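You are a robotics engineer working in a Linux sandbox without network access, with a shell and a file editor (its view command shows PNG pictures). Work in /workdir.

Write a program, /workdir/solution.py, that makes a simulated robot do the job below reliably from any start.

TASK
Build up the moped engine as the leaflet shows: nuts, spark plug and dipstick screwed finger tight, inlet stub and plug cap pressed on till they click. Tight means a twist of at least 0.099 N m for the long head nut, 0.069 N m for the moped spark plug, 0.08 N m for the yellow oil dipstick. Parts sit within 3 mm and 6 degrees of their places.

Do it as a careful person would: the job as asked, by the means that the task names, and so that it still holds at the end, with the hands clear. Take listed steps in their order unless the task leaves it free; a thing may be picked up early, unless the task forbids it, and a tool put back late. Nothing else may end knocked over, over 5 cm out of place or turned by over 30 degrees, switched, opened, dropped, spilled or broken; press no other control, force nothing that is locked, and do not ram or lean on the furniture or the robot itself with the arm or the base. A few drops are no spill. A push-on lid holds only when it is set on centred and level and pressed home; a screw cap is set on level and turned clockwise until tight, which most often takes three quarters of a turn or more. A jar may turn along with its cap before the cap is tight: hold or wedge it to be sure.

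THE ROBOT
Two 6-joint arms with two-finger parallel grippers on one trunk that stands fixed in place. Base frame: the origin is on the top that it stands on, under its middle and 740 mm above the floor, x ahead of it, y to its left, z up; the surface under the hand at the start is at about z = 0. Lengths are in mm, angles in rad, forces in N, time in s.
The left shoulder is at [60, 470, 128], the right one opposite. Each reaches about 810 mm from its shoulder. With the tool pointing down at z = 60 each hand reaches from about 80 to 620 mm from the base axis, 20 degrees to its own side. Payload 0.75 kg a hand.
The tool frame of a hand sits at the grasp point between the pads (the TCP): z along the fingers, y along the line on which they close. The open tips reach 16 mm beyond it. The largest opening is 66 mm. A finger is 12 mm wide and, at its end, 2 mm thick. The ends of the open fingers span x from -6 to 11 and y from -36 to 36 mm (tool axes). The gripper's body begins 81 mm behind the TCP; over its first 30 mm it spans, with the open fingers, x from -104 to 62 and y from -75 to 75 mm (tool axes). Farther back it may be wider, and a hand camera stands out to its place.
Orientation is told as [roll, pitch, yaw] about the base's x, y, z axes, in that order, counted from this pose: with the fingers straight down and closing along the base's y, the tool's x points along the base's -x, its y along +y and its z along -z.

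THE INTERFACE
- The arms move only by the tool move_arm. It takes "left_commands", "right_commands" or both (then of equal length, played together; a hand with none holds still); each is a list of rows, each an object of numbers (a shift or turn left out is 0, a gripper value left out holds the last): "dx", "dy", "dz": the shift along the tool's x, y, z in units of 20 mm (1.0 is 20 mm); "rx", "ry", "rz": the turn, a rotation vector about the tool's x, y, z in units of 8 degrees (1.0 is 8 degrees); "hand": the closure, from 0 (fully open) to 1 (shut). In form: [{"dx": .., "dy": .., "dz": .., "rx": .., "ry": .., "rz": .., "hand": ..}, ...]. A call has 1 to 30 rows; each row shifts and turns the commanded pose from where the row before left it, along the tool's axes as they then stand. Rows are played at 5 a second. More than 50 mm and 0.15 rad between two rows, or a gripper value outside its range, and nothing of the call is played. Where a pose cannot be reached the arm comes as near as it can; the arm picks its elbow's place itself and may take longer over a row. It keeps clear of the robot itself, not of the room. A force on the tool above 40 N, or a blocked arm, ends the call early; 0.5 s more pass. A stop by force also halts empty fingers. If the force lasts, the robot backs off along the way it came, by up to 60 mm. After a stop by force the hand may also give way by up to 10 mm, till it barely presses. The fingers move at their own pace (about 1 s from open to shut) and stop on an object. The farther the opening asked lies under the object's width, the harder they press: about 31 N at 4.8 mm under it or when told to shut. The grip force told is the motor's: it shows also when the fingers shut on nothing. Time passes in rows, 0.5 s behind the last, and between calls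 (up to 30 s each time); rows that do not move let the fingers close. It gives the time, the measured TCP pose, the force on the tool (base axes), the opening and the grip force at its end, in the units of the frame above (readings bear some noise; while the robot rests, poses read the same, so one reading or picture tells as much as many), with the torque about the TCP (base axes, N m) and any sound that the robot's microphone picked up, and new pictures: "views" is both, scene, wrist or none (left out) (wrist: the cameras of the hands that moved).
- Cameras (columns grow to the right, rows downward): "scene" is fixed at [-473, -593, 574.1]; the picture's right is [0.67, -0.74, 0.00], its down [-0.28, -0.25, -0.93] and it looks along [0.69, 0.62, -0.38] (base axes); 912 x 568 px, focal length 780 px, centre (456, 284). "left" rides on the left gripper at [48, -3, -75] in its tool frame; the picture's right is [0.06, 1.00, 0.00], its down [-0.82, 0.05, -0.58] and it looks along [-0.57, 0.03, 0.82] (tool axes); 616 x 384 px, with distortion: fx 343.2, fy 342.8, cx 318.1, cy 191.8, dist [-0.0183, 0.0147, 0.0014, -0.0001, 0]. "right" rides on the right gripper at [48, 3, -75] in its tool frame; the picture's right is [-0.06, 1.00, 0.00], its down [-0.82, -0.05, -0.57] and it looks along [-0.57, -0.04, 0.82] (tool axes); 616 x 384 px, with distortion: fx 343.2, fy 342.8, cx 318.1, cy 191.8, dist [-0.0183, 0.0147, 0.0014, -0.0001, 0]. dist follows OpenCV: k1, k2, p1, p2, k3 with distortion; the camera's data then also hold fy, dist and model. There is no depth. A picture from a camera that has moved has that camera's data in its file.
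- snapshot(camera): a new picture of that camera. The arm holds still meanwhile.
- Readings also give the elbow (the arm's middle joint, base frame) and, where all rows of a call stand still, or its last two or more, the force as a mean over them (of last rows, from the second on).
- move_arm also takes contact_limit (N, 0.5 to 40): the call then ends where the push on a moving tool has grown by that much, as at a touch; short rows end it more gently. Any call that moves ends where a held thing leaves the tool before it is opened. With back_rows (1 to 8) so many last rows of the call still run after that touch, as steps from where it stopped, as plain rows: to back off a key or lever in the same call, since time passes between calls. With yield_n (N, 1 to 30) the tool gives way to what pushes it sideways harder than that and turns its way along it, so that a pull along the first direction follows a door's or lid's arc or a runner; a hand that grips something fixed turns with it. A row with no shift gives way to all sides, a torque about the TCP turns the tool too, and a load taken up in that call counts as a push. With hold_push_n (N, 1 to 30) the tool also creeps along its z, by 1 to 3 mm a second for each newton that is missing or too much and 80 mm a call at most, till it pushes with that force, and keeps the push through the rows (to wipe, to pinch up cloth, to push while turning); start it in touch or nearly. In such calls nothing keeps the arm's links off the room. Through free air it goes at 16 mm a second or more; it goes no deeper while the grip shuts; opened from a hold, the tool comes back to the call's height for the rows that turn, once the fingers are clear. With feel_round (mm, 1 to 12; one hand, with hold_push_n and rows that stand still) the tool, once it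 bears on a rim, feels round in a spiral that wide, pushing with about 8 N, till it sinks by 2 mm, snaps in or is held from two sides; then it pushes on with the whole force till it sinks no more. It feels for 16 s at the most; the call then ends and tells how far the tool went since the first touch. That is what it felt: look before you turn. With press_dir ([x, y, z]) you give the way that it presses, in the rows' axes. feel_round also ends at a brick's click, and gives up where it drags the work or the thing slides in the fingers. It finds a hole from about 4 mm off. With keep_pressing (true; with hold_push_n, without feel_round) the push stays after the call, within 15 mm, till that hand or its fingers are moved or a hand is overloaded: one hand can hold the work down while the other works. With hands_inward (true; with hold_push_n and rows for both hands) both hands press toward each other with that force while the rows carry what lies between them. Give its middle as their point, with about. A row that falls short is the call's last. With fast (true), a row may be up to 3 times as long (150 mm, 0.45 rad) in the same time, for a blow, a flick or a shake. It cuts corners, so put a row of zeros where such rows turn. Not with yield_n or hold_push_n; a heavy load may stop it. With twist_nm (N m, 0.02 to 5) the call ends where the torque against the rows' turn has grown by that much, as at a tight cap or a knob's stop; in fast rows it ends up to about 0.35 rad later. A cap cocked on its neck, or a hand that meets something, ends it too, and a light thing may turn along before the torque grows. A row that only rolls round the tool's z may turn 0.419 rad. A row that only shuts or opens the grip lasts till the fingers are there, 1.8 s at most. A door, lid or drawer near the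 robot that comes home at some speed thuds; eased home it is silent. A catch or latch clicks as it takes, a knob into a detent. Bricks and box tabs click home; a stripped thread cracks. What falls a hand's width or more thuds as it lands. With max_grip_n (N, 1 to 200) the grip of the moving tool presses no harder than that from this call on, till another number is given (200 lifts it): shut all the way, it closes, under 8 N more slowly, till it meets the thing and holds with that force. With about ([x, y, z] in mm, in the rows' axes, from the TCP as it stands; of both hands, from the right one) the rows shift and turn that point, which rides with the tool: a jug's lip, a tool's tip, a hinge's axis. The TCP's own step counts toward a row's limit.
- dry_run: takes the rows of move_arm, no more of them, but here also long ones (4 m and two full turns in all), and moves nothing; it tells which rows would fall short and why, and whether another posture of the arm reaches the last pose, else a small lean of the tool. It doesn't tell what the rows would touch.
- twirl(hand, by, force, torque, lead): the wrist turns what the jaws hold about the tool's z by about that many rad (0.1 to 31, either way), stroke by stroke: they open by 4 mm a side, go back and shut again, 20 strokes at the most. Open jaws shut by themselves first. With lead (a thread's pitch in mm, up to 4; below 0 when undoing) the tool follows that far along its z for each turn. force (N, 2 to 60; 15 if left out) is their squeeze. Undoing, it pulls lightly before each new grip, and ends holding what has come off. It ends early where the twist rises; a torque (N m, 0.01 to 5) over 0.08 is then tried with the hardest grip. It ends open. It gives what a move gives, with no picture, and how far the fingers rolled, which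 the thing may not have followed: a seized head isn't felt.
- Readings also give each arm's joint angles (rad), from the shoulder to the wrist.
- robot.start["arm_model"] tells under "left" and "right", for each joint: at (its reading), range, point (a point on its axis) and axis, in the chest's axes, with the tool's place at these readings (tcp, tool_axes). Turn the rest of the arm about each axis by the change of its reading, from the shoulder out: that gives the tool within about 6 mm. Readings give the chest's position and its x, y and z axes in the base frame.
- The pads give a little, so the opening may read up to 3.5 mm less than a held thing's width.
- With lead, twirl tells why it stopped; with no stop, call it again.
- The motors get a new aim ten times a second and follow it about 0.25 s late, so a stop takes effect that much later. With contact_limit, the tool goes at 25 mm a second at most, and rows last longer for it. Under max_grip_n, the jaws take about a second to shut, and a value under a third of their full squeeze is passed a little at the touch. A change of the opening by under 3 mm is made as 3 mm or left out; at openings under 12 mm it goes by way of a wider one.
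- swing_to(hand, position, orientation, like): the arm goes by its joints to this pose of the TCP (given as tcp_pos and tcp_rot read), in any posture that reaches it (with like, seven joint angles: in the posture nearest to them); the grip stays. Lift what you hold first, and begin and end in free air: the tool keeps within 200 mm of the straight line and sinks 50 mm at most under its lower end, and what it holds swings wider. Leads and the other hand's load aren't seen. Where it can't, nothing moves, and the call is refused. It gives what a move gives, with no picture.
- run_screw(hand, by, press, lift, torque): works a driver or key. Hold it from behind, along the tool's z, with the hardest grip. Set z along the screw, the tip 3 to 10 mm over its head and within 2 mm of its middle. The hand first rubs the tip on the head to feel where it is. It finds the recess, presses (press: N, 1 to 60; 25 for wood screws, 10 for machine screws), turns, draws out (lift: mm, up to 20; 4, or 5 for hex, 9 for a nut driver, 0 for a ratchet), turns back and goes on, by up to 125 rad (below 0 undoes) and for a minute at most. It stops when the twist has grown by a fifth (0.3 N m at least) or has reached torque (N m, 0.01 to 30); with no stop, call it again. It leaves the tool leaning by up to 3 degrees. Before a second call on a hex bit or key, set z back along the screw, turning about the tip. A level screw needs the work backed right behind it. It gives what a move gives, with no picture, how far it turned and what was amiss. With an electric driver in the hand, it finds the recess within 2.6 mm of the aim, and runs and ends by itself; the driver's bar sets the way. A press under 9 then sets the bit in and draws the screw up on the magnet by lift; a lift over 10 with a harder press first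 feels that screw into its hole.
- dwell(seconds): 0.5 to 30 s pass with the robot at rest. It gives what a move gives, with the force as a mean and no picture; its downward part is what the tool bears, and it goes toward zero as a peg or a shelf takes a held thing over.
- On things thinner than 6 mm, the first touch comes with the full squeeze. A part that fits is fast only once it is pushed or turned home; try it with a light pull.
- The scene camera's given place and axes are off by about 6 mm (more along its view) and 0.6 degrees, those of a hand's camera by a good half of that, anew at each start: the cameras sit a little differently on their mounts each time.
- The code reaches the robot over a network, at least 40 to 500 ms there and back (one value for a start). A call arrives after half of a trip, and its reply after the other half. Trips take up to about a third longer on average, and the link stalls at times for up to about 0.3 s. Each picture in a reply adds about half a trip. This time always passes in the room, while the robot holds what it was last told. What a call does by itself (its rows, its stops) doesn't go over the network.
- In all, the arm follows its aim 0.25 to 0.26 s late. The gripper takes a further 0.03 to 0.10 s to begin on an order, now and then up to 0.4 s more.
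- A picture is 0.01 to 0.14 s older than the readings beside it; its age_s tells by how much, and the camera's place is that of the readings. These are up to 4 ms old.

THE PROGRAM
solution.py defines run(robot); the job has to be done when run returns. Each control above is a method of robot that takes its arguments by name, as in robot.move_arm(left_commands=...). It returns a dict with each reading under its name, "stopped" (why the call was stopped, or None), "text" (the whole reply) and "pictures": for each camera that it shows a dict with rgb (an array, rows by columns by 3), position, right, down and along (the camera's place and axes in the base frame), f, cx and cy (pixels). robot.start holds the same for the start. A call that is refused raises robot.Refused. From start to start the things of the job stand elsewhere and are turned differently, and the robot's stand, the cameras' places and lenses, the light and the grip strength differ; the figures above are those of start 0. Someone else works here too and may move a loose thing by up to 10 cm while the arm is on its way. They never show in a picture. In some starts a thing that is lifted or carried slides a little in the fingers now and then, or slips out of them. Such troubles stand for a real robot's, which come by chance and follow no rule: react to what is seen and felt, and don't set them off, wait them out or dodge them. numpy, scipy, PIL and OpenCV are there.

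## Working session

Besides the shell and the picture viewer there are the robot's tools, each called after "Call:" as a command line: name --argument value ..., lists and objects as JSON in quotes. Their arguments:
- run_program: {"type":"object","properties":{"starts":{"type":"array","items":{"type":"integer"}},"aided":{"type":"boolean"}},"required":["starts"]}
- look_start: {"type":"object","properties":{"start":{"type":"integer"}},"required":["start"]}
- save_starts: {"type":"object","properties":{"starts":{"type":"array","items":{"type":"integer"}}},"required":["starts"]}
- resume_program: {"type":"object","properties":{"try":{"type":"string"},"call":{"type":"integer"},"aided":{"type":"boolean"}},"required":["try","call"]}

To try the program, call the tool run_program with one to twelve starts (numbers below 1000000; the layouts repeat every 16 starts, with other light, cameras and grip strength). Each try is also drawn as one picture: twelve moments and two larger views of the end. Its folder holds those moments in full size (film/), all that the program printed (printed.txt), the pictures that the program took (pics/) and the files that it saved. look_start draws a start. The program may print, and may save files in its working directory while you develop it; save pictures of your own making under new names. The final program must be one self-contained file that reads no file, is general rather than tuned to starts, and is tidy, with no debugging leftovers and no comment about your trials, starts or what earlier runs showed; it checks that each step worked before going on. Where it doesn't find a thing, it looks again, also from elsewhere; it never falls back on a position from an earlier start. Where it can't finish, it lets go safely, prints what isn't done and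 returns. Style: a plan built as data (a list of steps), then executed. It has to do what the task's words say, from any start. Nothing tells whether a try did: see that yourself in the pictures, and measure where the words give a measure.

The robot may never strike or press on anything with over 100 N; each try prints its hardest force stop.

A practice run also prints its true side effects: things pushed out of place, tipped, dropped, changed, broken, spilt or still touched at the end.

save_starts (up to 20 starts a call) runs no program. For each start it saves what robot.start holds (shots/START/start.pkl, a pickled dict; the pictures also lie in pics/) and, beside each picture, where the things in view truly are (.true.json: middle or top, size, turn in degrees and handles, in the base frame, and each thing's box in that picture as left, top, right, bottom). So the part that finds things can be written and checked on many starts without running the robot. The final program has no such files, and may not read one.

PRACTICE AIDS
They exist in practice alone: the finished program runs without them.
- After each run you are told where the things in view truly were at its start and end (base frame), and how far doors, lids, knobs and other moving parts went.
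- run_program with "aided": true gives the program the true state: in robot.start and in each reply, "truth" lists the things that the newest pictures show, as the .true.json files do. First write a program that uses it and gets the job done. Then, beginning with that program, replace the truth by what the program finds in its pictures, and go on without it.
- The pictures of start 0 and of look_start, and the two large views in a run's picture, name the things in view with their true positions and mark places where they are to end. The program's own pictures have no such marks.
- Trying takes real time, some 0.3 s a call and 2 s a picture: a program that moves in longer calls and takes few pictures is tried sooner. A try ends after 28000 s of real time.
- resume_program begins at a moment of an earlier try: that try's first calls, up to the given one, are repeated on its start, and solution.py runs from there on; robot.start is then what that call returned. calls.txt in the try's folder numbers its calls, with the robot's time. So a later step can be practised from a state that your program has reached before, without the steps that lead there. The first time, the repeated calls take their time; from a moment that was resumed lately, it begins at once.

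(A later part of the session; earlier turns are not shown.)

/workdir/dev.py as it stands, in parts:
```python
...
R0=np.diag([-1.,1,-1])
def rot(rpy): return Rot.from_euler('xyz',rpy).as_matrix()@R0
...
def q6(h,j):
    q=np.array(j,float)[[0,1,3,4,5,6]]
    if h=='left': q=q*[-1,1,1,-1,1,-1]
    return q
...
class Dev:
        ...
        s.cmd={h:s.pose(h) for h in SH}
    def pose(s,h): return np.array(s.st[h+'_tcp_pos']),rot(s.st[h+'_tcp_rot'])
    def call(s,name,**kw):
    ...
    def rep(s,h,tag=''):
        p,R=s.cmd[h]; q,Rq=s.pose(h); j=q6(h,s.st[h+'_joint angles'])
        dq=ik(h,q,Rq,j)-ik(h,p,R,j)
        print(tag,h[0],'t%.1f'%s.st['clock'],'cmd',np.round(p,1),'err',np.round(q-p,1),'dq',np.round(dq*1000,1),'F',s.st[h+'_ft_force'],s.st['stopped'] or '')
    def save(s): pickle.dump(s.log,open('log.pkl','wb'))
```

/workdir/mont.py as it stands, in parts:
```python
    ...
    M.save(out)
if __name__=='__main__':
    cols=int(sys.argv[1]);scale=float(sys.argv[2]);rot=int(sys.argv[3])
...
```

View /tmp/m.png

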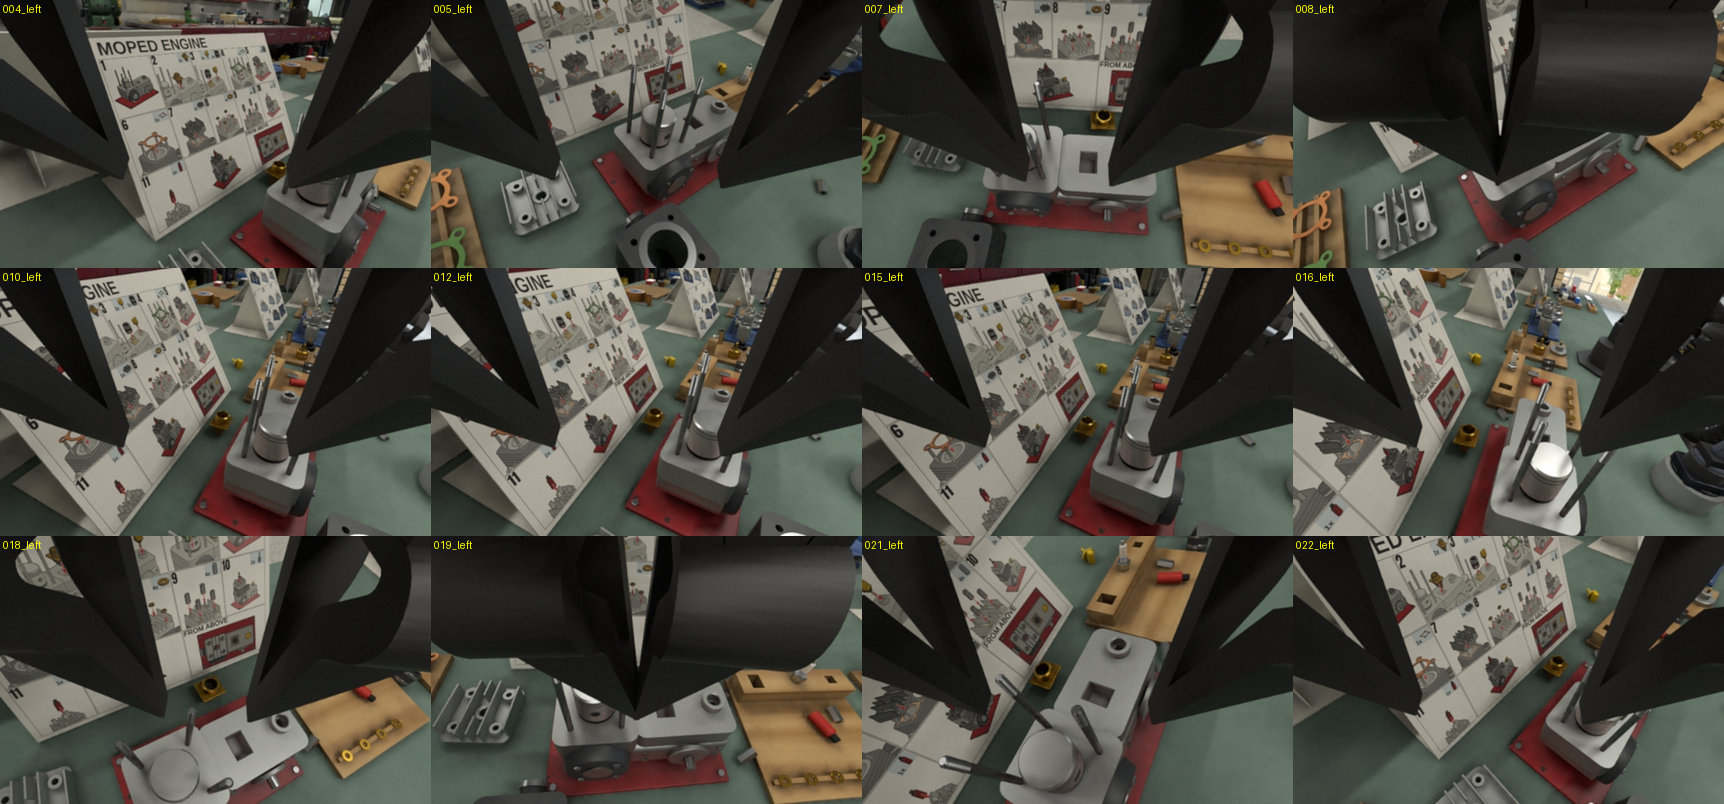

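```bash
cd /workdir; cat > sfm.py <<'E'
import numpy as np, pickle, cv2, sys, time
from dev import *
from scipy.spatial.transform import Rotation as Rot
np.set_printoptions(suppress=True,linewidth=200,precision=2)
def load(run):
    log=pickle.load(open(f'runs/{run}/log.pkl','rb')); V=[]
    for i,(name,kw,r,cmd) in enumerate(log):
        for h,p in r.get('pictures',{}).items():
            if h=='scene': continue
            tp,tR=np.array(r[h+'_tcp_pos']),rot(r[h+'_tcp_rot'])
            V.append(dict(call=i,h=h,rgb=p['rgb'],C=np.array(p['position']),R=np.c_[p['right'],p['down'],p['along']],
              K=np.array([[p['f'],0,p['cx']],[0,p['fy'],p['cy']],[0,0,1]]),dist=np.array(p['dist']),tp=tp,tR=tR,
              q=q6(h,r[h+'_joint angles']),w=r[h+'_gripper_width'],truth=r.get('truth'),cmd=cmd and cmd[h],F=r[h+'_ft_force'],T=r[h+'_wrist_torque']))
            u,_,vt=np.linalg.svd(V[-1]['R']); V[-1]['R']=u@vt
    return V
def masks(V):
    M={}
    for v in V: M.setdefault((v['h'],int(round(v['w']/8))),[]).append(v)
    for k,vs in M.items():
        a=np.stack([cv2.cvtColor(v['rgb'],cv2.COLOR_RGB2GRAY) for v in vs])
        m=(np.percentile(a,80,axis=0)<(50 if k[1]>2 else 85)).astype(np.uint8)
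        m=cv2.morphologyEx(m,cv2.MORPH_OPEN,np.ones((5,5)))
        m=cv2.dilate(m,np.ones((13,13)))
        for v in vs: v['mask']=1-m
def feats(V):
    sift=cv2.SIFT_create(1500,contrastThreshold=0.015)
    for v in V:
        g=cv2.cvtColor(v['rgb'],cv2.COLOR_RGB2GRAY)
        kp,d=sift.detectAndCompute(g,v['mask'])
        v['px']=np.array([k.pt for k in kp])+0.25; 
        d=np.sqrt(d/d.sum(1,keepdims=True)); v['d']=d.astype(np.float32)
        v['xy']=cv2.undistortPoints(v['px'].reshape(-1,1,2),v['K'],v['dist']).reshape(-1,2)
def match(V):
    P=[]
    for i,a in enumerate(V):
        for j in range(i):
            b=V[j]
            S=a['d']@b['d'].T
            k=S.argmax(1); s1=S[np.arange(len(k)),k]; back=S.argmax(0)
            S[np.arange(len(k)),k]=0; s2=S.max(1)
            ok=(np.sqrt(np.maximum(2-2*s1,0))<0.8*np.sqrt(2-2*s2))&(back[k]==np.arange(len(k)))
            ia=np.nonzero(ok)[0]; ib=k[ok]
            if len(ia)<20: continue
            E,inl=cv2.findEssentialMat(a['xy'][ia],b['xy'][ib],np.eye(3),cv2.USAC_MAGSAC,0.999,1.0/343)
            if E is None: continue
            inl=inl.ravel()>0
            if inl.sum()>=20: P.append((i,j,ia[inl],ib[inl]))
    return P
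def tracks(V,P):
    off=np.cumsum([0]+[len(v['xy']) for v in V])
    from scipy.sparse import coo_matrix
    from scipy.sparse.csgraph import connected_components
    a=np.concatenate([off[i]+ia for i,j,ia,ib in P]); b=np.concatenate([off[j]+ib for i,j,ia,ib in P])
    n,lab=connected_components(coo_matrix((np.ones(len(a)),(a,b)),shape=(off[-1],)*2),directed=False)
    cnt=np.bincount(lab); cam=np.repeat(np.arange(len(V)),np.diff(off)); xy=np.concatenate([v['xy'] for v in V])
    key=lab*1000+cam; u,inv,c=np.unique(key,return_inverse=True,return_counts=True)
    ok=(cnt[lab]>=3)&(c[inv]==1)
    cnt=np.bincount(lab[ok],minlength=n); ok&=cnt[lab]>=3
    _,pt=np.unique(lab[ok],return_inverse=True)
    return cam[ok],pt,xy[ok]
def tri(C,R,cam,pt,xy,w=None):
    d=np.einsum('nij,nj->ni',R[cam],np.c_[xy,np.ones(len(xy))]); d/=np.linalg.norm(d,axis=1)[:,None]
    A=np.eye(3)-d[:,:,None]*d[:,None,:]; n=pt.max()+1
    H=np.zeros((n,3,3)); g=np.zeros((n,3)); np.add.at(H,pt,A); np.add.at(g,pt,np.einsum('nij,nj->ni',A,C[cam]))
    X0=np.zeros((n,3)); np.add.at(X0,pt,C[cam]+400*d); X0/=np.maximum(np.bincount(pt),1)[:,None]
    return np.linalg.solve(H+1e-3*np.eye(3),(g+1e-3*X0)[:,:,None])[:,:,0]
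def skew(v):
    z=np.zeros(len(v)); return np.stack([z,-v[:,2],v[:,1],v[:,2],z,-v[:,0],-v[:,1],v[:,0],z],1).reshape(-1,3,3)
def ba(C,R,X,cam,pt,xy,C0,R0,sig,it=10,sp=10,sr=0.1):
    from scipy.sparse import csr_matrix
    nc,n=len(C),len(X)
    for _ in range(it):
        D=X[pt]-C[cam]; Y=np.einsum('nji,nj->ni',R[cam],D); z=np.maximum(Y[:,2],20)
        r=(xy-Y[:,:2]/z[:,None])*343; e=np.linalg.norm(r,axis=1)
        w=1/(1+(e/sig)**2)*(Y[:,2]>30)/0.3**2
        Jy=np.zeros((len(z),2,3)); Jy[:,0,0]=Jy[:,1,1]=343/z; Jy[:,:,2]=-343*Y[:,:2]/z[:,None]**2
        Jx=np.einsum('nij,nkj->nik',Jy,R[cam]); Jc=np.concatenate([-Jx,Jx@skew(D)],2)
        U=np.zeros((nc,6,6)); np.add.at(U,cam,np.einsum('n,nij,nik->njk',w,Jc,Jc))
        Vv=np.zeros((n,3,3)); np.add.at(Vv,pt,np.einsum('n,nij,nik->njk',w,Jx,Jx)); Vv+=1e-5*np.eye(3)+1e-5*Vv*np.eye(3)
        gc=np.zeros((nc,6)); np.add.at(gc,cam,np.einsum('n,nij,ni->nj',w,Jc,r))
        gx=np.zeros((n,3)); np.add.at(gx,pt,np.einsum('n,nij,ni->nj',w,Jx,r))
        pw=np.array([sp**-2.]*3+[sr**-2.]*3); Hc=U.copy(); U+=np.diag(pw)
        gc+=pw*np.c_[C0-C,Rot.from_matrix(R0@R.transpose(0,2,1)).as_rotvec()]
        W=np.einsum('n,nij,nik->njk',w,Jc,Jx); Vi=np.linalg.inv(Vv); WV=W@Vi[pt]
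        ri=(cam[:,None,None]*6+np.arange(6)[:,None]+np.zeros(3,int)).ravel(); ci=(pt[:,None,None]*3+np.arange(3)+np.zeros((6,1),int)).ravel()
        Ws=csr_matrix((W.ravel(),(ri,ci)),shape=(6*nc,3*n)); WVs=csr_matrix((WV.ravel(),(ri,ci)),shape=(6*nc,3*n))
        S=-(WVs@Ws.T).toarray()
        for i in range(nc): S[6*i:6*i+6,6*i:6*i+6]+=U[i]
        dc=np.linalg.solve(S,gc.ravel()-WVs@gx.ravel())
        dx=np.einsum('nij,nj->ni',Vi,gx-(Ws.T@dc).reshape(n,3)); dc=dc.reshape(nc,6)
        C=C+dc[:,:3]; R=Rot.from_rotvec(dc[:,3:]).as_matrix()@R; X=X+dx
    print('sig',sig,'median',np.median(e),'inl',(e<1).mean())
    return C,R,X,e,Hc
if __name__=='__main__':
    run=sys.argv[1]; t=time.time()
    V=load(run); masks(V); feats(V); print(time.time()-t,[len(v['xy']) for v in V][:20])
    P=match(V); cam,pt,xy=tracks(V,P); print(time.time()-t,len(P),pt.max(),len(pt))
    C0=np.array([v['C'] for v in V]); R0_=np.array([v['R'] for v in V]); C,R=C0,R0_
    for sig in (20,8,3,1.5,0.7):
        X=tri(C,R,cam,pt,xy) if sig>1 else X
        C,R,X,e,Hc=ba(C,R,X,cam,pt,xy,C0,R0_,sig)
    for i,v in enumerate(V):
        v['Cs'],v['Rs'],v['n'],v['H']=C[i],R[i],int((e[cam==i]<1).sum()),Hc[i]
        del v['d']
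    pickle.dump((V,X,cam,pt,xy,e),open(f'runs/{run}/sfm.pkl','wb'))
    for i,v in enumerate(V[::4]): print(v['h'],v['n'],v['Cs']-v['C'],np.degrees(Rot.from_matrix(v['Rs']@v['R'].T).as_rotvec()))
E
time python3 sfm.py 005_start0
```

```text
7.3301215171813965 [906, 1364, 1376, 1153, 747, 431, 1318, 1320, 1333, 1341, 1020, 518, 1002, 1205, 1193, 1278, 884, 795, 1143, 1364]
116.35094738006592 3637 5564 46009
sig 20 median 0.9337059351014649 inl 0.52498424221348
sig 8 median 0.5490948082681261 inl 0.6866265295920363
sig 3 median 0.45147808156486885 inl 0.7287921928318373
sig 1.5 median 0.4139623307756355 inl 0.7457236627616336
sig 0.7 median 0.3621598078345778 inl 0.7495055315264405
right 195 [ 1.08 -1.99  2.07] [ 0.49  0.67 -0.8 ]
left 195 [1.34 1.17 1.47] [-0.64  0.58  0.68]
left 613 [-0.28 -1.87  0.9 ] [-2.52 -0.51  1.38]
left 236 [-0.3   1.69 -1.9 ] [-1.38  0.39  0.97]
left 246 [-0.37 -2.07 -0.81] [-2.33 -0.97  1.15]
left 253 [ 0.51  1.27 -0.59] [-1.24  0.28  1.05]
left 126 [-1.64  0.74  0.21] [-1.67 -0.11  1.34]
left 158 [ 0.21  0.9  -0.63] [-1.68  0.39  1.  ]
left 236 [ 0.39 -1.22  2.32] [-1.62  0.04  1.38]
left 366 [-0.26  0.17 -0.05] [-0.7   0.86  1.11]
left 348 [1.16 0.69 0.02] [-1.27  0.32  1.09]
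left 325 [-0.75 -0.75  1.95] [-2.27 -0.21  1.4 ]
left 268 [ 0.24 -0.3   3.03] [-1.46 -0.1   1.1 ]
left 384 [ 0.76 -1.93 -2.47] [-2.15 -0.21  0.89]
left 89 [0.23 0.25 1.2 ] [-0.86  0.38  0.72]
left 336 [-0.9  -0.91  2.56] [-2.18 -0.37  1.21]
left 277 [3.07 2.09 0.54] [-0.41  0.77  0.71]
left 367 [-1.97  0.44 -3.29] [-1.87  0.32  1.08]
right 256 [ 0.85 -1.92  0.97] [ 0.45  0.51 -0.75]
right 451 [-0.21  2.06 -1.62] [ 1.93 -0.27 -1.29]
right 355 [-0.08 -0.11  0.93] [ 1.83 -0.03 -1.61]
right 551 [ 0.35 -2.25 -0.51] [ 0.42  0.61 -0.73]
right 268 [-0.92  0.8  -0.7 ] [ 1.43  0.26 -1.66]
right 380 [-0.04 -0.95 -0.09] [ 1.65  0.14 -1.74]
right 180 [-0.96 -0.98 -0.57] [ 0.38  0.7  -1.25]
right 434 [-1.6  -0.08  0.21] [ 1.67 -0.07 -1.11]
right 492 [-0.28  0.35  1.68] [ 1.76 -0.44 -1.56]
right 190 [-0.69 -2.93  1.38] [ 0.9   0.37 -1.03]
right 530 [-1.94  0.01 -2.04] [ 1.1   0.68 -1.24]
real	2m10.634s
user	3m58.504s
sys	0m2.690s
```

```bash
cd /workdir; cat > an1.py <<'E'
from sfm import *
from scipy.optimize import least_squares
V,X,cam,pt,xy,e=pickle.load(open('runs/005_start0/sfm.pkl','rb'))
for h in ('left','right'):
    vs=[v for v in V if v['h']==h and v['n']>150]
    v=vs[0]; print('mount',v['tR'].T@(v['C']-v['tp']),v['tR'].T@v['R'])
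    for v in vs[:26]:
        c=v['tR'].T@(v['C']-v['tp']); M=v['tR'].T@v['R']
        Rt=v['Rs']@M.T; pt_=v['Cs']-Rt@c
        q=ik(h,v['tp'],v['tR'],v['q']); qt=ik(h,pt_,Rt,q)
        dq=q-ik(h,*v['cmd'],q) if v['cmd'] else np.zeros(6)
        print(v['call'],'q',q,'dP',np.round(pt_-v['tp'],1),'dq',np.round((qt-q)*1000).astype(int),'fric',np.round(dq*1000).astype(int))
E
python3 an1.py
```

```text
mount [ 48.13  -2.97 -74.69] [[ 0.06 -0.82 -0.57]
 [ 1.    0.05  0.03]
 [ 0.   -0.57  0.82]]
0 q [-1.04  0.17  1.08  0.    1.91 -1.04] dP [ 0.3 -0.2  0.9] dq [  8  -6   5 -16  -9 -11] fric [0 0 0 0 0 0]
3 q [-0.18 -0.66  2.1  -0.27  1.34  0.69] dP [ 4.  -3.9  3.3] dq [ 19  -2   4 -43 -25  -2] fric [  9   1   2 -14   2   8]
4 q [-0.99 -0.59  1.9   0.    1.67 -0.29] dP [-1.1 -2.1 -0.7] dq [  9  -7   9 -19 -17 -13] fric [ -7 -21  17   5   5  -7]
5 q [-1.16  0.31  0.88 -0.08  2.01 -1.19] dP [0.5 0.8 1. ] dq [  9  -7   8 -15  -8  -8] fric [ 3 -9 18  5 -9  0]
7 q [-0.32 -0.35  1.82 -0.25  1.49  0.9 ] dP [ 2.  -3.8  3.9] dq [ 14  -7   3 -37 -21  -9] fric [ 11 -18  21  -8   5  11]
9 q [-0.3  -0.33  1.82 -0.26  1.49  0.91] dP [ 1.9 -3.6  4.1] dq [ 14  -8   3 -37 -20  -9] fric [ 28   1  23 -18   3  24]
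11 q [-0.32 -0.34  1.8  -0.26  1.48  0.9 ] dP [ 1.8 -3.6  4. ] dq [ 14  -8   4 -37 -21  -9] fric [ 13  -6   5 -17  -4  12]
12 q [-0.44  0.    1.47 -0.33  1.66  0.97] dP [ 0.9 -2.9  5.1] dq [ 11 -11   4 -33 -19 -13] fric [15 -6 19 -7 -7 10]
13 q [-0.89  0.29  0.91 -0.12  1.99 -0.37] dP [ 0.1 -0.7  2.3] dq [  7 -10   8 -16 -16 -10] fric [ 6 -7 15 -2 -3  9]
15 q [-1.16  0.2   1.24  0.25  1.81  0.06] dP [-0.3  0.5 -1.4] dq [  8 -13  19 -18 -22 -17] fric [-6 -6  8 -1  1 -4]
16 q [-0.5  -0.13  1.45 -0.04  1.79  0.43] dP [ 0.1 -2.8  1.6] dq [ 10 -13  10 -28 -25 -13] fric [15  9  1 -9  4 15]
18 q [-0.49 -0.14  1.46 -0.03  1.79  0.43] dP [ 0.6 -2.7  2. ] dq [ 11 -11   6 -29 -22 -12] fric [19  4 14 -5  1 13]
20 q [-0.51 -0.14  1.45 -0.04  1.79  0.42] dP [ 0.1 -2.8  1.9] dq [ 10 -12   8 -29 -23 -13] fric [  5  -6  -3 -16  -1  -3]
21 q [-0.19 -0.46  1.79 -0.22  1.83  0.85] dP [ 1.9 -4.3  1.9] dq [ 16  -9   6 -37 -23  -7] fric [12  6  5 -8 -8 11]
22 q [-0.35 -0.11  1.56 -0.26  1.54  0.97] dP [ 1.2 -3.1  5.1] dq [ 12 -10   4 -36 -19 -11] fric [13 -8 11 -8  9 -2]
23 q [-0.96  0.54  0.51  0.26  1.96  0.79] dP [ 0.2 -0.3  1.1] dq [  8 -32  51 -26 -42 -17] fric [  9  10 -22  -4  13   2]
24 q [-0.67 -0.7   1.96 -0.02  1.51 -0.02] dP [ 0.9 -3.3  0.2] dq [ 18  -6   9 -29 -25  -5] fric [-2 -9 -8 -6  6  8]
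25 q [-1.06  0.11  1.35  0.12  1.89 -0.36] dP [ 0.3  0.3 -0.6] dq [ 10 -10  12 -18 -17 -12] fric [ 4  1  2  1 -2  7]
27 q [-1.06  0.12  1.35  0.13  1.89 -0.36] dP [0.7 0.2 0.1] dq [ 12  -8   7 -20 -13 -11] fric [ 5 12 10  3 -3  6]
29 q [-1.08  0.1   1.34  0.12  1.89 -0.38] dP [ 1.   0.2 -0.3] dq [ 12  -8   8 -19 -14 -10] fric [ -9  -8  -4  -1  -4 -10]
32 q [-0.   -0.59  1.85 -0.45  1.66  0.65] dP [ 3.6 -3.9  4.4] dq [ 19  -4   4 -43 -21  -2] fric [ 24   1   4 -21   5  22]
33 q [-1.05 -0.23  1.56  0.13  1.43  0.3 ] dP [-1.9 -0.7 -0.5] dq [  6 -14  18 -21 -24 -17] fric [  9 -10  10  -2   3   3]
34 q [-1.02  0.22  1.21  0.21  1.62  0.15] dP [ 0.3 -0.1  0.2] dq [ 10 -12  15 -21 -22 -15] fric [ -6 -14  29  -6 -10   4]
36 q [-1.02  0.24  1.19  0.21  1.63  0.15] dP [ 0.4 -0.5  0.3] dq [  9 -11  13 -21 -21 -15] fric [ 0  8 11 -1  3  3]
38 q [-1.03  0.23  1.17  0.21  1.63  0.14] dP [ 0.1 -0.2  0. ] dq [  9 -14  19 -20 -25 -16] fric [-8 -4 -8 -3 -1 -7]
39 q [-0.3  -0.26  1.62 -0.1   1.68  1.2 ] dP [ 0.7 -3.4  2.6] dq [ 15 -12   7 -38 -22 -10] fric [ 13  -2  15 -15 -10  10]
mount [ 48.     2.66 -75.03] [[-0.06 -0.82 -0.57]
 [ 1.   -0.05 -0.04]
 [ 0.   -0.57  0.82]]
0 q [1.06 0.39 0.74 0.   2.02 1.05] dP [ 0.1 -2.   1.5] dq [-9 -8  7 16 -1 12] fric [0 0 0 0 0 0]
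94 q [ 1.19  0.69  0.39 -0.01  1.89  1.67] dP [ 0.  -1.9  0.5] dq [ -5 -32  58  10 -31  13] fric [ -1 -20  37  -4 -16  -2]
95 q [ 0.97 -0.57  2.18  0.06  1.02 -0.1 ] dP [ 0.3 -0.4 -1.2] dq [-10  -6  11  14 -13  15] fric [ 6 -5  4 -2 -2 11]
96 q [-0.01 -0.18  1.89  0.37  1.59 -1.42] dP [0.8 1.3 2.7] dq [-16  -8   6  30  -7   6] fric [-14  -8   9  15  11  -6]
97 q [ 0.47 -0.23  1.79  0.21  1.3  -0.98] dP [0.5 0.6 2.4] dq [-11  -6   3  22  -8  12] fric [-12   0   6  13   5 -10]
98 q [ 0.11 -0.82  2.37  0.39  1.3  -0.84] dP [1.4 2.4 0.7] dq [-18  -6  10  33 -13   0] fric [ 8 -8 11  8 -8  1]
100 q [ 0.09 -0.81  2.38  0.39  1.31 -0.85] dP [1.4 2.7 0.4] dq [-16  -7  11  32 -15   2] fric [-11  -2  20  16   3 -12]
102 q [ 0.08 -0.82  2.36  0.39  1.31 -0.85] dP [1.5 2.6 0.6] dq [-17  -6  11  32 -14   1] fric [-16 -13   3  13   0  -9]
103 q [ 0.89 -0.08  1.54  0.03  1.37  0.16] dP [-1.  -1.1  0.4] dq [ -7 -11  13  14 -11  18] fric [ -5 -11  18   0  -4  -6]
104 q [ 0.24 -0.28  2.06  0.49  1.04 -1.09] dP [1.9 0.  3.2] dq [-14  -6   5  31 -10   4] fric [ 3 -1 -3  9 10  3]
106 q [ 1.12 -1.11  2.5  -0.29  1.15  0.4 ] dP [-1.1  0.  -3.2] dq [-2 -8 13  6 -9 26] fric [ 29 -15   3 -19   6  37]
107 q [ 1.32  0.44  0.64 -0.12  1.85  0.93] dP [-0.2 -2.7 -0.9] dq [ -5 -23  41  11 -21  15] fric [ 4 -2  6 -9  2 -3]
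109 q [ 1.32  0.45  0.65 -0.12  1.84  0.93] dP [-0.  -2.5 -0.9] dq [ -6 -22  40  12 -21  15] fric [ 5  4 20 -4 -5  5]
111 q [ 1.31  0.44  0.63 -0.12  1.85  0.92] dP [-0.  -2.6 -1. ] dq [ -5 -23  41  10 -21  15] fric [ -2  -6  -4 -10   0  -7]
112 q [ 1.02 -0.6   2.37 -0.21  0.87  0.33] dP [ 1.3 -1.2 -2. ] dq [-13  -2   9  10 -13  19] fric [-2 -3  0 -1 -2  0]
114 q [ 0.5  -0.4   2.16  0.38  1.24 -0.8 ] dP [0.9 1.6 1. ] dq [-11  -6   8  24 -14   9] fric [-17 -15  14  13   3 -18]
115 q [ 1.43 -0.18  1.62 -0.35  1.69  0.8 ] dP [-1.6 -3.1 -3.3] dq [ -2 -11  20  10  -7  25] fric [  5 -14  16   1   4   3]
116 q [ 0.48 -0.29  2.12  0.19  0.94 -1.08] dP [ 2.2 -0.3  1.8] dq [-15  -4   2  25 -10   8] fric [ -1 -16   7   9   6  -6]
118 q [ 0.48 -0.27  2.13  0.2   0.94 -1.08] dP [ 2.2 -0.2  2. ] dq [-15  -4   2  25 -10   8] fric [ 2  5 14 14  1 -8]
120 q [ 0.46 -0.28  2.1   0.2   0.95 -1.1 ] dP [ 1.9 -0.2  1.8] dq [-14  -5   4  25 -11   9] fric [-16   0 -10  14   7 -26]
122 q [ 0.46 -0.47  1.94  0.2   1.19 -0.57] dP [-0.3  0.5  1.7] dq [-11  -8   7  23 -10  11] fric [-19 -11  23  30  -2 -24]
123 q [ 0.23 -0.45  2.19  0.41  1.09 -1.02] dP [1.6 0.7 2.1] dq [-15  -6   7  31 -11   3] fric [ -5  -8   2  17   6 -11]
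124 q [1.24 0.03 1.42 0.05 1.47 1.07] dP [-1.3 -1.6 -1. ] dq [ -3 -10  16   9 -10  20] fric [ -7  -6   3  -1   5 -12]
125 q [ 0.58 -0.47  2.26  0.54  0.9  -0.62] dP [2.  0.6 1.7] dq [-11  -4   7  27 -14   5] fric [ 1  4 -1 10  0 -2]
127 q [ 0.58 -0.47  2.28  0.55  0.91 -0.62] dP [2.1 0.6 1.8] dq [-11  -4   6  26 -13   5] fric [ 2  4 15 14  4 -2]
129 q [ 0.56 -0.49  2.26  0.54  0.91 -0.63] dP [1.8 0.4 1.4] dq [-11  -5   8  27 -15   4] fric [-13 -13  -2   9   5 -10]
```

```bash
cd /workdir; cat > an2.py <<'E'
from sfm import *
from scipy.optimize import least_squares
V,X,cam,pt,xy,e=pickle.load(open('runs/005_start0/sfm.pkl','rb'))
V=[v for v in V if v['n']>150]
for v in V:
    v['qq']=ik(v['h'],v['tp'],v['tR'],v['q']); v['c']=v['tR'].T@(v['C']-v['tp']); v['M']=v['tR'].T@v['R']
    v['L']=np.linalg.cholesky(np.linalg.inv(np.linalg.inv(v['H'])+np.diag([.2**2]*3+[.0005**2]*3))).T
def E(w): return Rot.from_rotvec(w).as_matrix()
def torq(h,q):
    R1=Rz(q[0])@Ry(q[1]); el=R1@[59.55,0,300]; R2=R1@Ry(q[2]); wr=el+R2@[0,0,300]; R3=R2@Rz(q[3]); R4=R3@Ry(q[4]); g=wr+R4@[0,0,80]
    pts=[(el/2,0.8,1),(el+(wr-el)*.5,0.8,2),(g,0.9,4)]
    ax=[np.array([0,0,1]),R1[:,1],R2[:,1],R2[:,2],R3[:,1],R4[:,2]]; org=[0*el,0*el,el,el,wr,wr]
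    return np.array([sum(np.cross(p-org[j],[0,0,-9.81*m])@ax[j] for p,m,k in pts if k>=j or k==4) for j in range(6)])/1000
for v in V: v['tau']=torq(v['h'],v['qq'])
def fit(name,n,model):
    def res(x,raw=False):
        out=[]
        for v in V:
            a=x[7:7+n+6] if v['h']=='left' else x[13+n:]
            p,R=model(v,a[6:]); C=p+R@(v['c']+a[:3]); Rc=R@E(a[3:6])@v['M']
            G=E(x[3:6]); C=G.T@(C-x[:3])/(1+x[6]); Rc=G.T@Rc
            r=np.r_[C-v['Cs'],Rot.from_matrix(Rc@v['Rs'].T).as_rotvec()]
            out.append(r if raw else v['L']@r)
        return np.array(out) if raw else np.r_[np.ravel(out),x*0.01]
    s=least_squares(res,np.zeros(19+2*n),x_scale='jac'); r=res(s.x,True)
    print(name,'cost',s.cost,'rms mm',r[:,:3].std(0),'deg',np.degrees(r[:,3:].std(0)))
    np.set_printoptions(precision=4)
    print(' G',s.x[:7]); print(' L',s.x[7:13],s.x[13:13+n]); print(' R',s.x[13+n:19+n],s.x[19+n:]); np.set_printoptions(precision=2)
if __name__=='__main__':
    fit('offsets',6,lambda v,a:fk(v['h'],v['qq']+a))
    fit('off+flex',10,lambda v,a:fk(v['h'],v['qq']+a[:6]+np.r_[0,a[6:10],0]*v['tau']))
    def mB(v,a):
        p,R=fk(v['h'],v['qq']+a[:6]+np.r_[0,a[6:10],0]*v['tau'])
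        return v['tp']+(p-v['tp'])*a[10],R
    fit('off+flex, scaled pos',11,mB)
E
time python3 an2.py
```

```text
offsets cost 681.838630177181 rms mm [0.51 0.3  0.33] deg [0.04 0.07 0.02]
 G [-5.299  -2.2066  2.3438 -0.001   0.0164  0.0049 -0.0016]
 L [-27.4763 -39.8775   2.0515  -0.0077  -0.003   -1.047 ] [ 0.0135 -0.0052  0.0077 -0.0395 -0.007   1.0294]
 R [ 0.7132 -5.8811  2.0687 -0.0011 -0.0015 -0.0814] [-0.0103 -0.0026  0.0033  0.0279  0.0036  0.0924]
off+flex cost 634.9765285005485 rms mm [0.48 0.28 0.34] deg [0.04 0.07 0.03]
 G [-5.2797 -2.2842  2.8457 -0.0012  0.0166  0.0046 -0.0018]
 L [-26.5762 -39.345    1.7533  -0.0075  -0.0031  -1.0239] [ 0.0134 -0.0039  0.0075 -0.0397 -0.0069  1.0063 -0.0002 -0.0001 -0.002  -0.0042]
 R [ 0.6341 -5.2948  1.7008 -0.0011 -0.0012 -0.0717] [-0.0104 -0.0019  0.018   0.0279  0.0036  0.0828 -0.0002 -0.0037 -0.0004 -0.0002]
off+flex, scaled pos cost 629.1950355095365 rms mm [0.47 0.28 0.34] deg [0.04 0.07 0.03]
 G [-5.3659 -2.2747  2.7868 -0.0011  0.0169  0.0048 -0.0016]
 L [-25.8818 -39.0103   1.7436  -0.0074  -0.003   -1.0077] [ 0.0135 -0.0039  0.0076 -0.0398 -0.0068  0.9901 -0.0002 -0.0001 -0.0017 -0.0041  0.9771]
 R [ 0.57   -6.2294  1.7393 -0.0012 -0.0012 -0.0898] [-0.0104 -0.0021  0.0162  0.0281  0.0037  0.1009 -0.0002 -0.0032 -0.     -0.0004  0.9346]
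real	0m48.086s
user	1m3.105s
sys	0m0.111s
```

```bash
cd /workdir; mkdir -p src
cat > src/10_geom.py <<'E'
import cv2
import numpy as np
from scipy.sparse import coo_matrix, csr_matrix
from scipy.sparse.csgraph import connected_components
from scipy.spatial import ConvexHull
from scipy.spatial.transform import Rotation

# ---------------------------------------------------------------- geometry
# Poses are 4 x 4 matrices; lengths are in mm and angles in rad.

DEG = np.pi / 180
X, Y, Z = np.eye(3)
norm = np.linalg.norm
inv = np.linalg.inv


def unit(v):
    return np.asarray(v, float) / (norm(v, axis=-1, keepdims=True) + 1e-12)


def exp(w):
    return cv2.Rodrigues(np.asarray(w, float))[0]


def log(R):
    return Rotation.from_matrix(R).as_rotvec()


def pose(p=(0, 0, 0), R=None):
    T = np.eye(4)
    T[:3, 3] = p
    if R is not None:
        T[:3, :3] = R
    return T


def shift(x=0.0, y=0.0, z=0.0):
    return pose((x, y, z))


def turn(axis, angle):
    return pose(R=exp(unit(axis) * angle))


def apply(T, points):
    return np.asarray(points, float) @ T[:3, :3].T + T[:3, 3]


def gap(A, B):
    """Shift and rotation vector, in base axes, that take pose A to pose B."""
    return np.r_[B[:3, 3] - A[:3, 3], log(B[:3, :3] @ A[:3, :3].T)]


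def nudge(T, d):
    """The inverse of gap: T shifted by d[:3] and turned about its origin by d[3:]."""
    return pose(T[:3, 3] + d[:3], exp(d[3:]) @ T[:3, :3])


def frame(p, z, x):
    """The pose at p with this z axis and its x axis as near to x as can be."""
    z = unit(z)
    x = unit(x - np.dot(x, z) * z)
    return pose(p, np.c_[x, np.cross(z, x), z])


def heading(angle):
    return np.array([np.cos(angle), np.sin(angle), 0.0])


def yaw_of(T):
    return np.arctan2(T[1, 0], T[0, 0])


def angle_between(a, b):
    return np.arccos(np.clip(np.dot(unit(a), unit(b)), -1, 1))


def skew(v):
    o = np.zeros(len(v))
    return np.stack([o, -v[:, 2], v[:, 1], v[:, 2], o, -v[:, 0], -v[:, 1], v[:, 0], o], 1).reshape(-1, 3, 3)


DOWN = pose(R=np.diag([-1.0, 1.0, -1.0]))


def tool_at(p, yaw=0.0, pitch=0.0):
    """Fingers down; the camera looks toward the heading yaw, and more steeply down with pitch."""
    return pose(p) @ turn(Z, yaw) @ turn(Y, pitch) @ DOWN


# -------------------------------------------------------------- kinematics
# Six joints: waist, shoulder, elbow, forearm roll, wrist pitch, wrist roll.

SIDE = {"left": 1, "right": -1}
SHOULDER = {hand: np.array([60.0, 470.0 * s, 128.0]) for hand, s in SIDE.items()}
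UPPER_ARM, FOREARM, HAND = np.array([59.55, 0.0, 300.0]), 300.0, 199.8
JOINT_LOW = np.array([-3.05, -1.81, 0.04, -3.05, -1.83, -3.05])
JOINT_HIGH = np.array([3.05, 1.22, 3.10, 3.05, 2.19, 3.05])


def chain(hand, q):
    """The tool's pose, and each joint's axis and a point on it."""
    R1 = exp(Z * q[0]) @ exp(Y * q[1])
    R2 = R1 @ exp(Y * q[2])
    R3 = R2 @ exp(Z * q[3])
    R4 = R3 @ exp(Y * q[4]) @ exp(Z * q[5])
    elbow = SHOULDER[hand] + R1 @ UPPER_ARM
    wrist = elbow + R2[:, 2] * FOREARM
    axes = np.array([Z, R1[:, 1], R2[:, 1], R2[:, 2], R3[:, 1], R4[:, 2]])
    points = np.array([SHOULDER[hand], SHOULDER[hand], elbow, elbow, wrist, wrist])
    return pose(wrist + R4[:, 2] * HAND, R4), axes, points


def forward(hand, q):
    return chain(hand, q)[0]


def jacobian(hand, q):
    T, axes, points = chain(hand, q)
    return np.c_[np.cross(axes, T[:3, 3] - points), axes].T


def inverse(hand, T):
    """Joint angles for T with the elbow up and the wrist bent down, or None if it is too far."""
    w = T[:3, 3] - T[:3, 2] * HAND - SHOULDER[hand]
    a, b, d = norm(UPPER_ARM), FOREARM, norm(w)
    if not abs(a - b) + 1 < d < a + b:
        return None
    upper = np.arctan2(np.hypot(w[0], w[1]), w[2]) - np.arccos((a * a + d * d - b * b) / (2 * a * d))
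    lean = np.arctan2(UPPER_ARM[0], UPPER_ARM[2])
    q0, q1 = np.arctan2(w[1], w[0]), upper - lean
    q2 = np.pi - np.arccos((a * a + b * b - d * d) / (2 * a * b)) + lean
    W = (exp(Z * q0) @ exp(Y * (q1 + q2))).T @ T[:3, :3]
    return np.array([q0, q1, q2, np.arctan2(W[1, 2], W[0, 2]), np.arccos(np.clip(W[2, 2], -1, 1)),
                     np.arctan2(W[2, 1], -W[2, 0])])


def weight_torque(hand, q):
    """Roughly what the arm's own weight puts on each joint, in N m."""
    T, axes, points = chain(hand, q)
    masses = [((points[1] + points[2]) / 2, 0.8, 2), ((points[2] + points[4]) / 2, 0.8, 3),
              (points[4] + 80 * T[:3, 2], 0.9, 5)]
    torque = np.zeros(6)
    for p, kg, n in masses:
        torque[:n] += (np.cross(p - points[:n], -9.81e-3 * kg * Z) * axes[:n]).sum(1)
    return torque
E
cat > an3.py <<'E'
exec(open('src/10_geom.py').read())
import pickle,sfm,time
from scipy.sparse import csr_matrix
np.set_printoptions(suppress=True,linewidth=200,precision=4)
V,Xp,cam,pt,xy,e=pickle.load(open('runs/005_start0/sfm.pkl','rb'))
ok=e<1.5; cam,pt,xy=cam[ok],pt[ok],xy[ok]
for v in V:
    v['T']=pose(v['tp'],v['tR']); v['qq']=inverse(v['h'],v['T']); v['tau']=weight_torque(v['h'],v['qq'])
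    v['M']=inv(v['T'])@pose(v['C'],v['R'])
print(np.abs([v['qq']-v['q'] for v in V]).max(0), np.mean([v['qq']-v['q'] for v in V],0))
for h in SIDE:
    Ms=np.array([v['M'] for v in V if v['h']==h]); print(h,Ms.mean(0)[:3],Ms.std(0)[:3])
    M=Ms.mean(0); u,_,vt=np.linalg.svd(M[:3,:3]); M[:3,:3]=u@vt
    for v in V:
        if v['h']==h: v['Mm']=M
NP=19
def campose(v,x,mode):
    a=x[:NP] if v['h']=='left' else x[NP:]
    q=v['qq']+a[:6]+np.r_[0,a[12:16],0]*v['tau']
    T=forward(v['h'],q)@nudge(v['Mm'],a[6:12]); T[:3,3]+=a[16:19]
    return T
sig=np.tile([.04]*6+[3]*3+[.005]*3+[.01]*4+[0.01]*3,2)
x=np.zeros(2*NP); nc=len(V); n=len(Xp)
for it in range(10):
    Ts=[campose(v,x,0) for v in V]; C=np.array([T[:3,3] for T in Ts]); R=np.array([T[:3,:3] for T in Ts])
    if it<3: Xp=sfm.tri(C,R,cam,pt,xy); n=len(Xp)
    A=np.array([np.concatenate([gap(T,campose(v,x+np.eye(len(x))[k]*1e-5,0))/1e-5 for v,T in zip(V,Ts)]) for k in range(len(x))]).T
    D=Xp[pt]-C[cam]; Yc=np.einsum('nji,nj->ni',R[cam],D); z=np.maximum(Yc[:,2],20)
    r=(xy-Yc[:,:2]/z[:,None])*343; e=norm(r,axis=1); s=[10,5,2,1][min(it,3)]
    w=1/(1+(e/s)**2)*(Yc[:,2]>30)/0.5**2
    Jy=np.zeros((len(z),2,3)); Jy[:,0,0]=Jy[:,1,1]=343/z; Jy[:,:,2]=-343*Yc[:,:2]/z[:,None]**2
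    Jx=np.einsum('nij,nkj->nik',Jy,R[cam]); Jc=np.concatenate([-Jx,Jx@skew(D)],2)
    Jp=Jc@A.reshape(nc,6,-1)[cam]
    Vv=np.zeros((n,3,3)); np.add.at(Vv,pt,np.einsum('n,nij,nik->njk',w,Jx,Jx)); Vv+=1e-5*np.eye(3)
    W=np.zeros((n,3,len(x))); np.add.at(W,pt,np.einsum('n,nij,nik->njk',w,Jx,Jp))
    gx=np.zeros((n,3)); np.add.at(gx,pt,np.einsum('n,nij,ni->nj',w,Jx,r))
    Vi=inv(Vv); Jw=(Jp*np.sqrt(w)[:,None,None]).reshape(-1,len(x)); VW=Vi@W
    S=Jw.T@Jw-W.reshape(-1,len(x)).T@VW.reshape(-1,len(x))+np.diag(sig**-2.)
    g=Jw.T@(r*np.sqrt(w)[:,None]).ravel()-np.einsum('nij,ni->j',VW,gx)-x/sig**2
    d=np.linalg.solve(S,g); x+=d; Xp=Xp+np.einsum('nij,nj->ni',Vi,gx)-VW@d
    print(it,np.median(e))
print(x.reshape(2,-1)); print(np.sqrt(np.diag(inv(S))).reshape(2,-1))
for v in V: v['Tc']=campose(v,x,0)
pickle.dump((V,Xp,cam,pt,xy,e),open('runs/005_start0/kin.pkl','wb'))
# triangulate truth boxes
from collections import defaultdict
obs=defaultdict(list)
for v in V:
    if v['call']==0: continue
    for t in v['truth'] or []:
        obs[(t['name'],tuple(t['centre']))].append((v,t))
print(V[5]['truth'][0])
for k,l in obs.items():
    if 'box' not in l[0][1]: continue
    errs=[]
    for v,t in l:
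        b=t['box']; p=apply(inv(v['Tc']),k[1]); u=cv2.projectPoints(p[None],np.zeros(3),np.zeros(3),v['K'],v['dist'])[0].ravel()
        errs.append([(b[0]+b[2])/2-u[0],(b[1]+b[3])/2-u[1]])
    print(k,len(l),np.median(errs,0))
E
time python3 an3.py
```

```text
[0.003  0.0028 0.0051 0.0034 0.0034 0.0048] [ 0.0001 -0.0002 -0.     -0.     -0.0001 -0.0001]
left [[  0.0603  -0.8169  -0.5736  48.0671]
 [  0.9982   0.0495   0.0344  -3.2503]
 [  0.0003  -0.5747   0.8184 -74.5669]] [[0.0007 0.0003 0.0004 0.2826]
 [0.     0.0006 0.0007 0.2364]
 [0.0007 0.0004 0.0003 0.1747]]
right [[ -0.0597  -0.8169  -0.5736  48.1923]
 [  0.9982  -0.0492  -0.0338   2.723 ]
 [ -0.0006  -0.5746   0.8184 -74.931 ]] [[0.0006 0.0004 0.0005 0.182 ]
 [0.     0.0006 0.0009 0.1954]
 [0.0009 0.0005 0.0004 0.1692]]
0 4.083505730146909
1 0.48904325514599767
2 0.4787067629600476
3 0.4176206637805095
4 0.39238373062908455
5 0.38374587992025155
6 0.38106146113643724
7 0.37996803156585784
8 0.3794192973279733
9 0.379126063877599
[[ 0.015  -0.0016  0.0073 -0.0397 -0.0072 -0.0186 -0.8285 -0.7393  1.5612 -0.0049 -0.0056 -0.0002  0.0001 -0.0003  0.0003 -0.0009  0.      0.0217  0.0002]
 [-0.0108 -0.0022  0.0064  0.027   0.0022  0.0113  0.7853 -2.0842  2.6817 -0.0013 -0.0021  0.0005  0.0002 -0.0006  0.0016  0.0012 -0.     -0.0217 -0.0002]]
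[[0.0001 0.0002 0.0006 0.     0.0001 0.0049 0.038  0.236  0.0804 0.0001 0.0001 0.0049 0.     0.0001 0.0003 0.0003 0.01   0.01   0.01  ]
 [0.0001 0.0002 0.0007 0.     0.0002 0.0049 0.0575 0.248  0.0999 0.0001 0.0002 0.0049 0.     0.0001 0.0003 0.0003 0.01   0.01   0.01  ]]
{'name': 'green base gasket', 'centre': [313.0, 459.0, 25.0], 'size': [73.0, 71.0, 2.0], 'yaw': -90.0, 'tilt': 0, 'foot_top_z': [24.0, 26.0]}
real	0m6.738s
user	0m7.282s
sys	0m0.656s
```

```bash
cd /workdir; sed -i "s|        if v\['h'\]==h: v\['Mm'\]=M|        if v['h']==h:\n            v['Mm']=M\n            if len(sys.argv)>1: v['qq']=inverse(h,nudge(v['T'],float(sys.argv[1])*gap(v['T'],pose(v['C'],v['R'])@inv(M))))|; s/import pickle,sfm,time/import pickle,sfm,time,sys/" an3.py; for a in 0.5 1; do python3 an3.py $a | sed -n 17,19p; done
```

```text
5 0.3289614290556409
6 0.3261630456173889
7 0.32494048677216947
5 0.3277978510108451
6 0.3247589830271526
7 0.3230376017908378
```

```bash
cd /workdir
cat > an4.py <<'E'
import pickle,numpy as np,cv2
V=pickle.load(open('runs/005_start0/kin.pkl','rb'))[0]
out=[]
for lo,hi in ((60,70),(25,40),(-5,5)):
    vs=[v for v in V if v['h']=='left' and lo<v['w']<hi]
    print([v['w'] for v in vs][:5])
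    a=np.stack([cv2.undistort(v['rgb'],v['K'],v['dist']) for v in vs]).astype(float)
    m=a.mean(0); m=255*(m/255)**0.5
    m=cv2.resize(m.astype(np.uint8),None,fx=1.5,fy=1.5,interpolation=cv2.INTER_CUBIC)
    for x in range(0,616,50): cv2.putText(m,str(x),(int(x*1.5),10),0,0.35,(255,255,0)); cv2.line(m,(int(x*1.5),0),(int(x*1.5),600),(90,90,255),1) if x%100==0 else 0
    for y in range(0,384,50): cv2.putText(m,str(y),(0,int(y*1.5)),0,0.35,(255,255,0)); cv2.line(m,(0,int(y*1.5)),(1000,int(y*1.5)),(90,90,255),1) if y%100==0 else 0
    out.append(m)
cv2.imwrite('/tmp/m.png',np.vstack(out)[:,:,::-1])
E
python3 an4.py
```

```text
[66.0, 66.0, 66.0, 66.0, 66.0]
[33.0, 33.0, 33.0, 33.0, 33.0]
[0.0, 0.0, 0.0, 0.0, 0.0]
```

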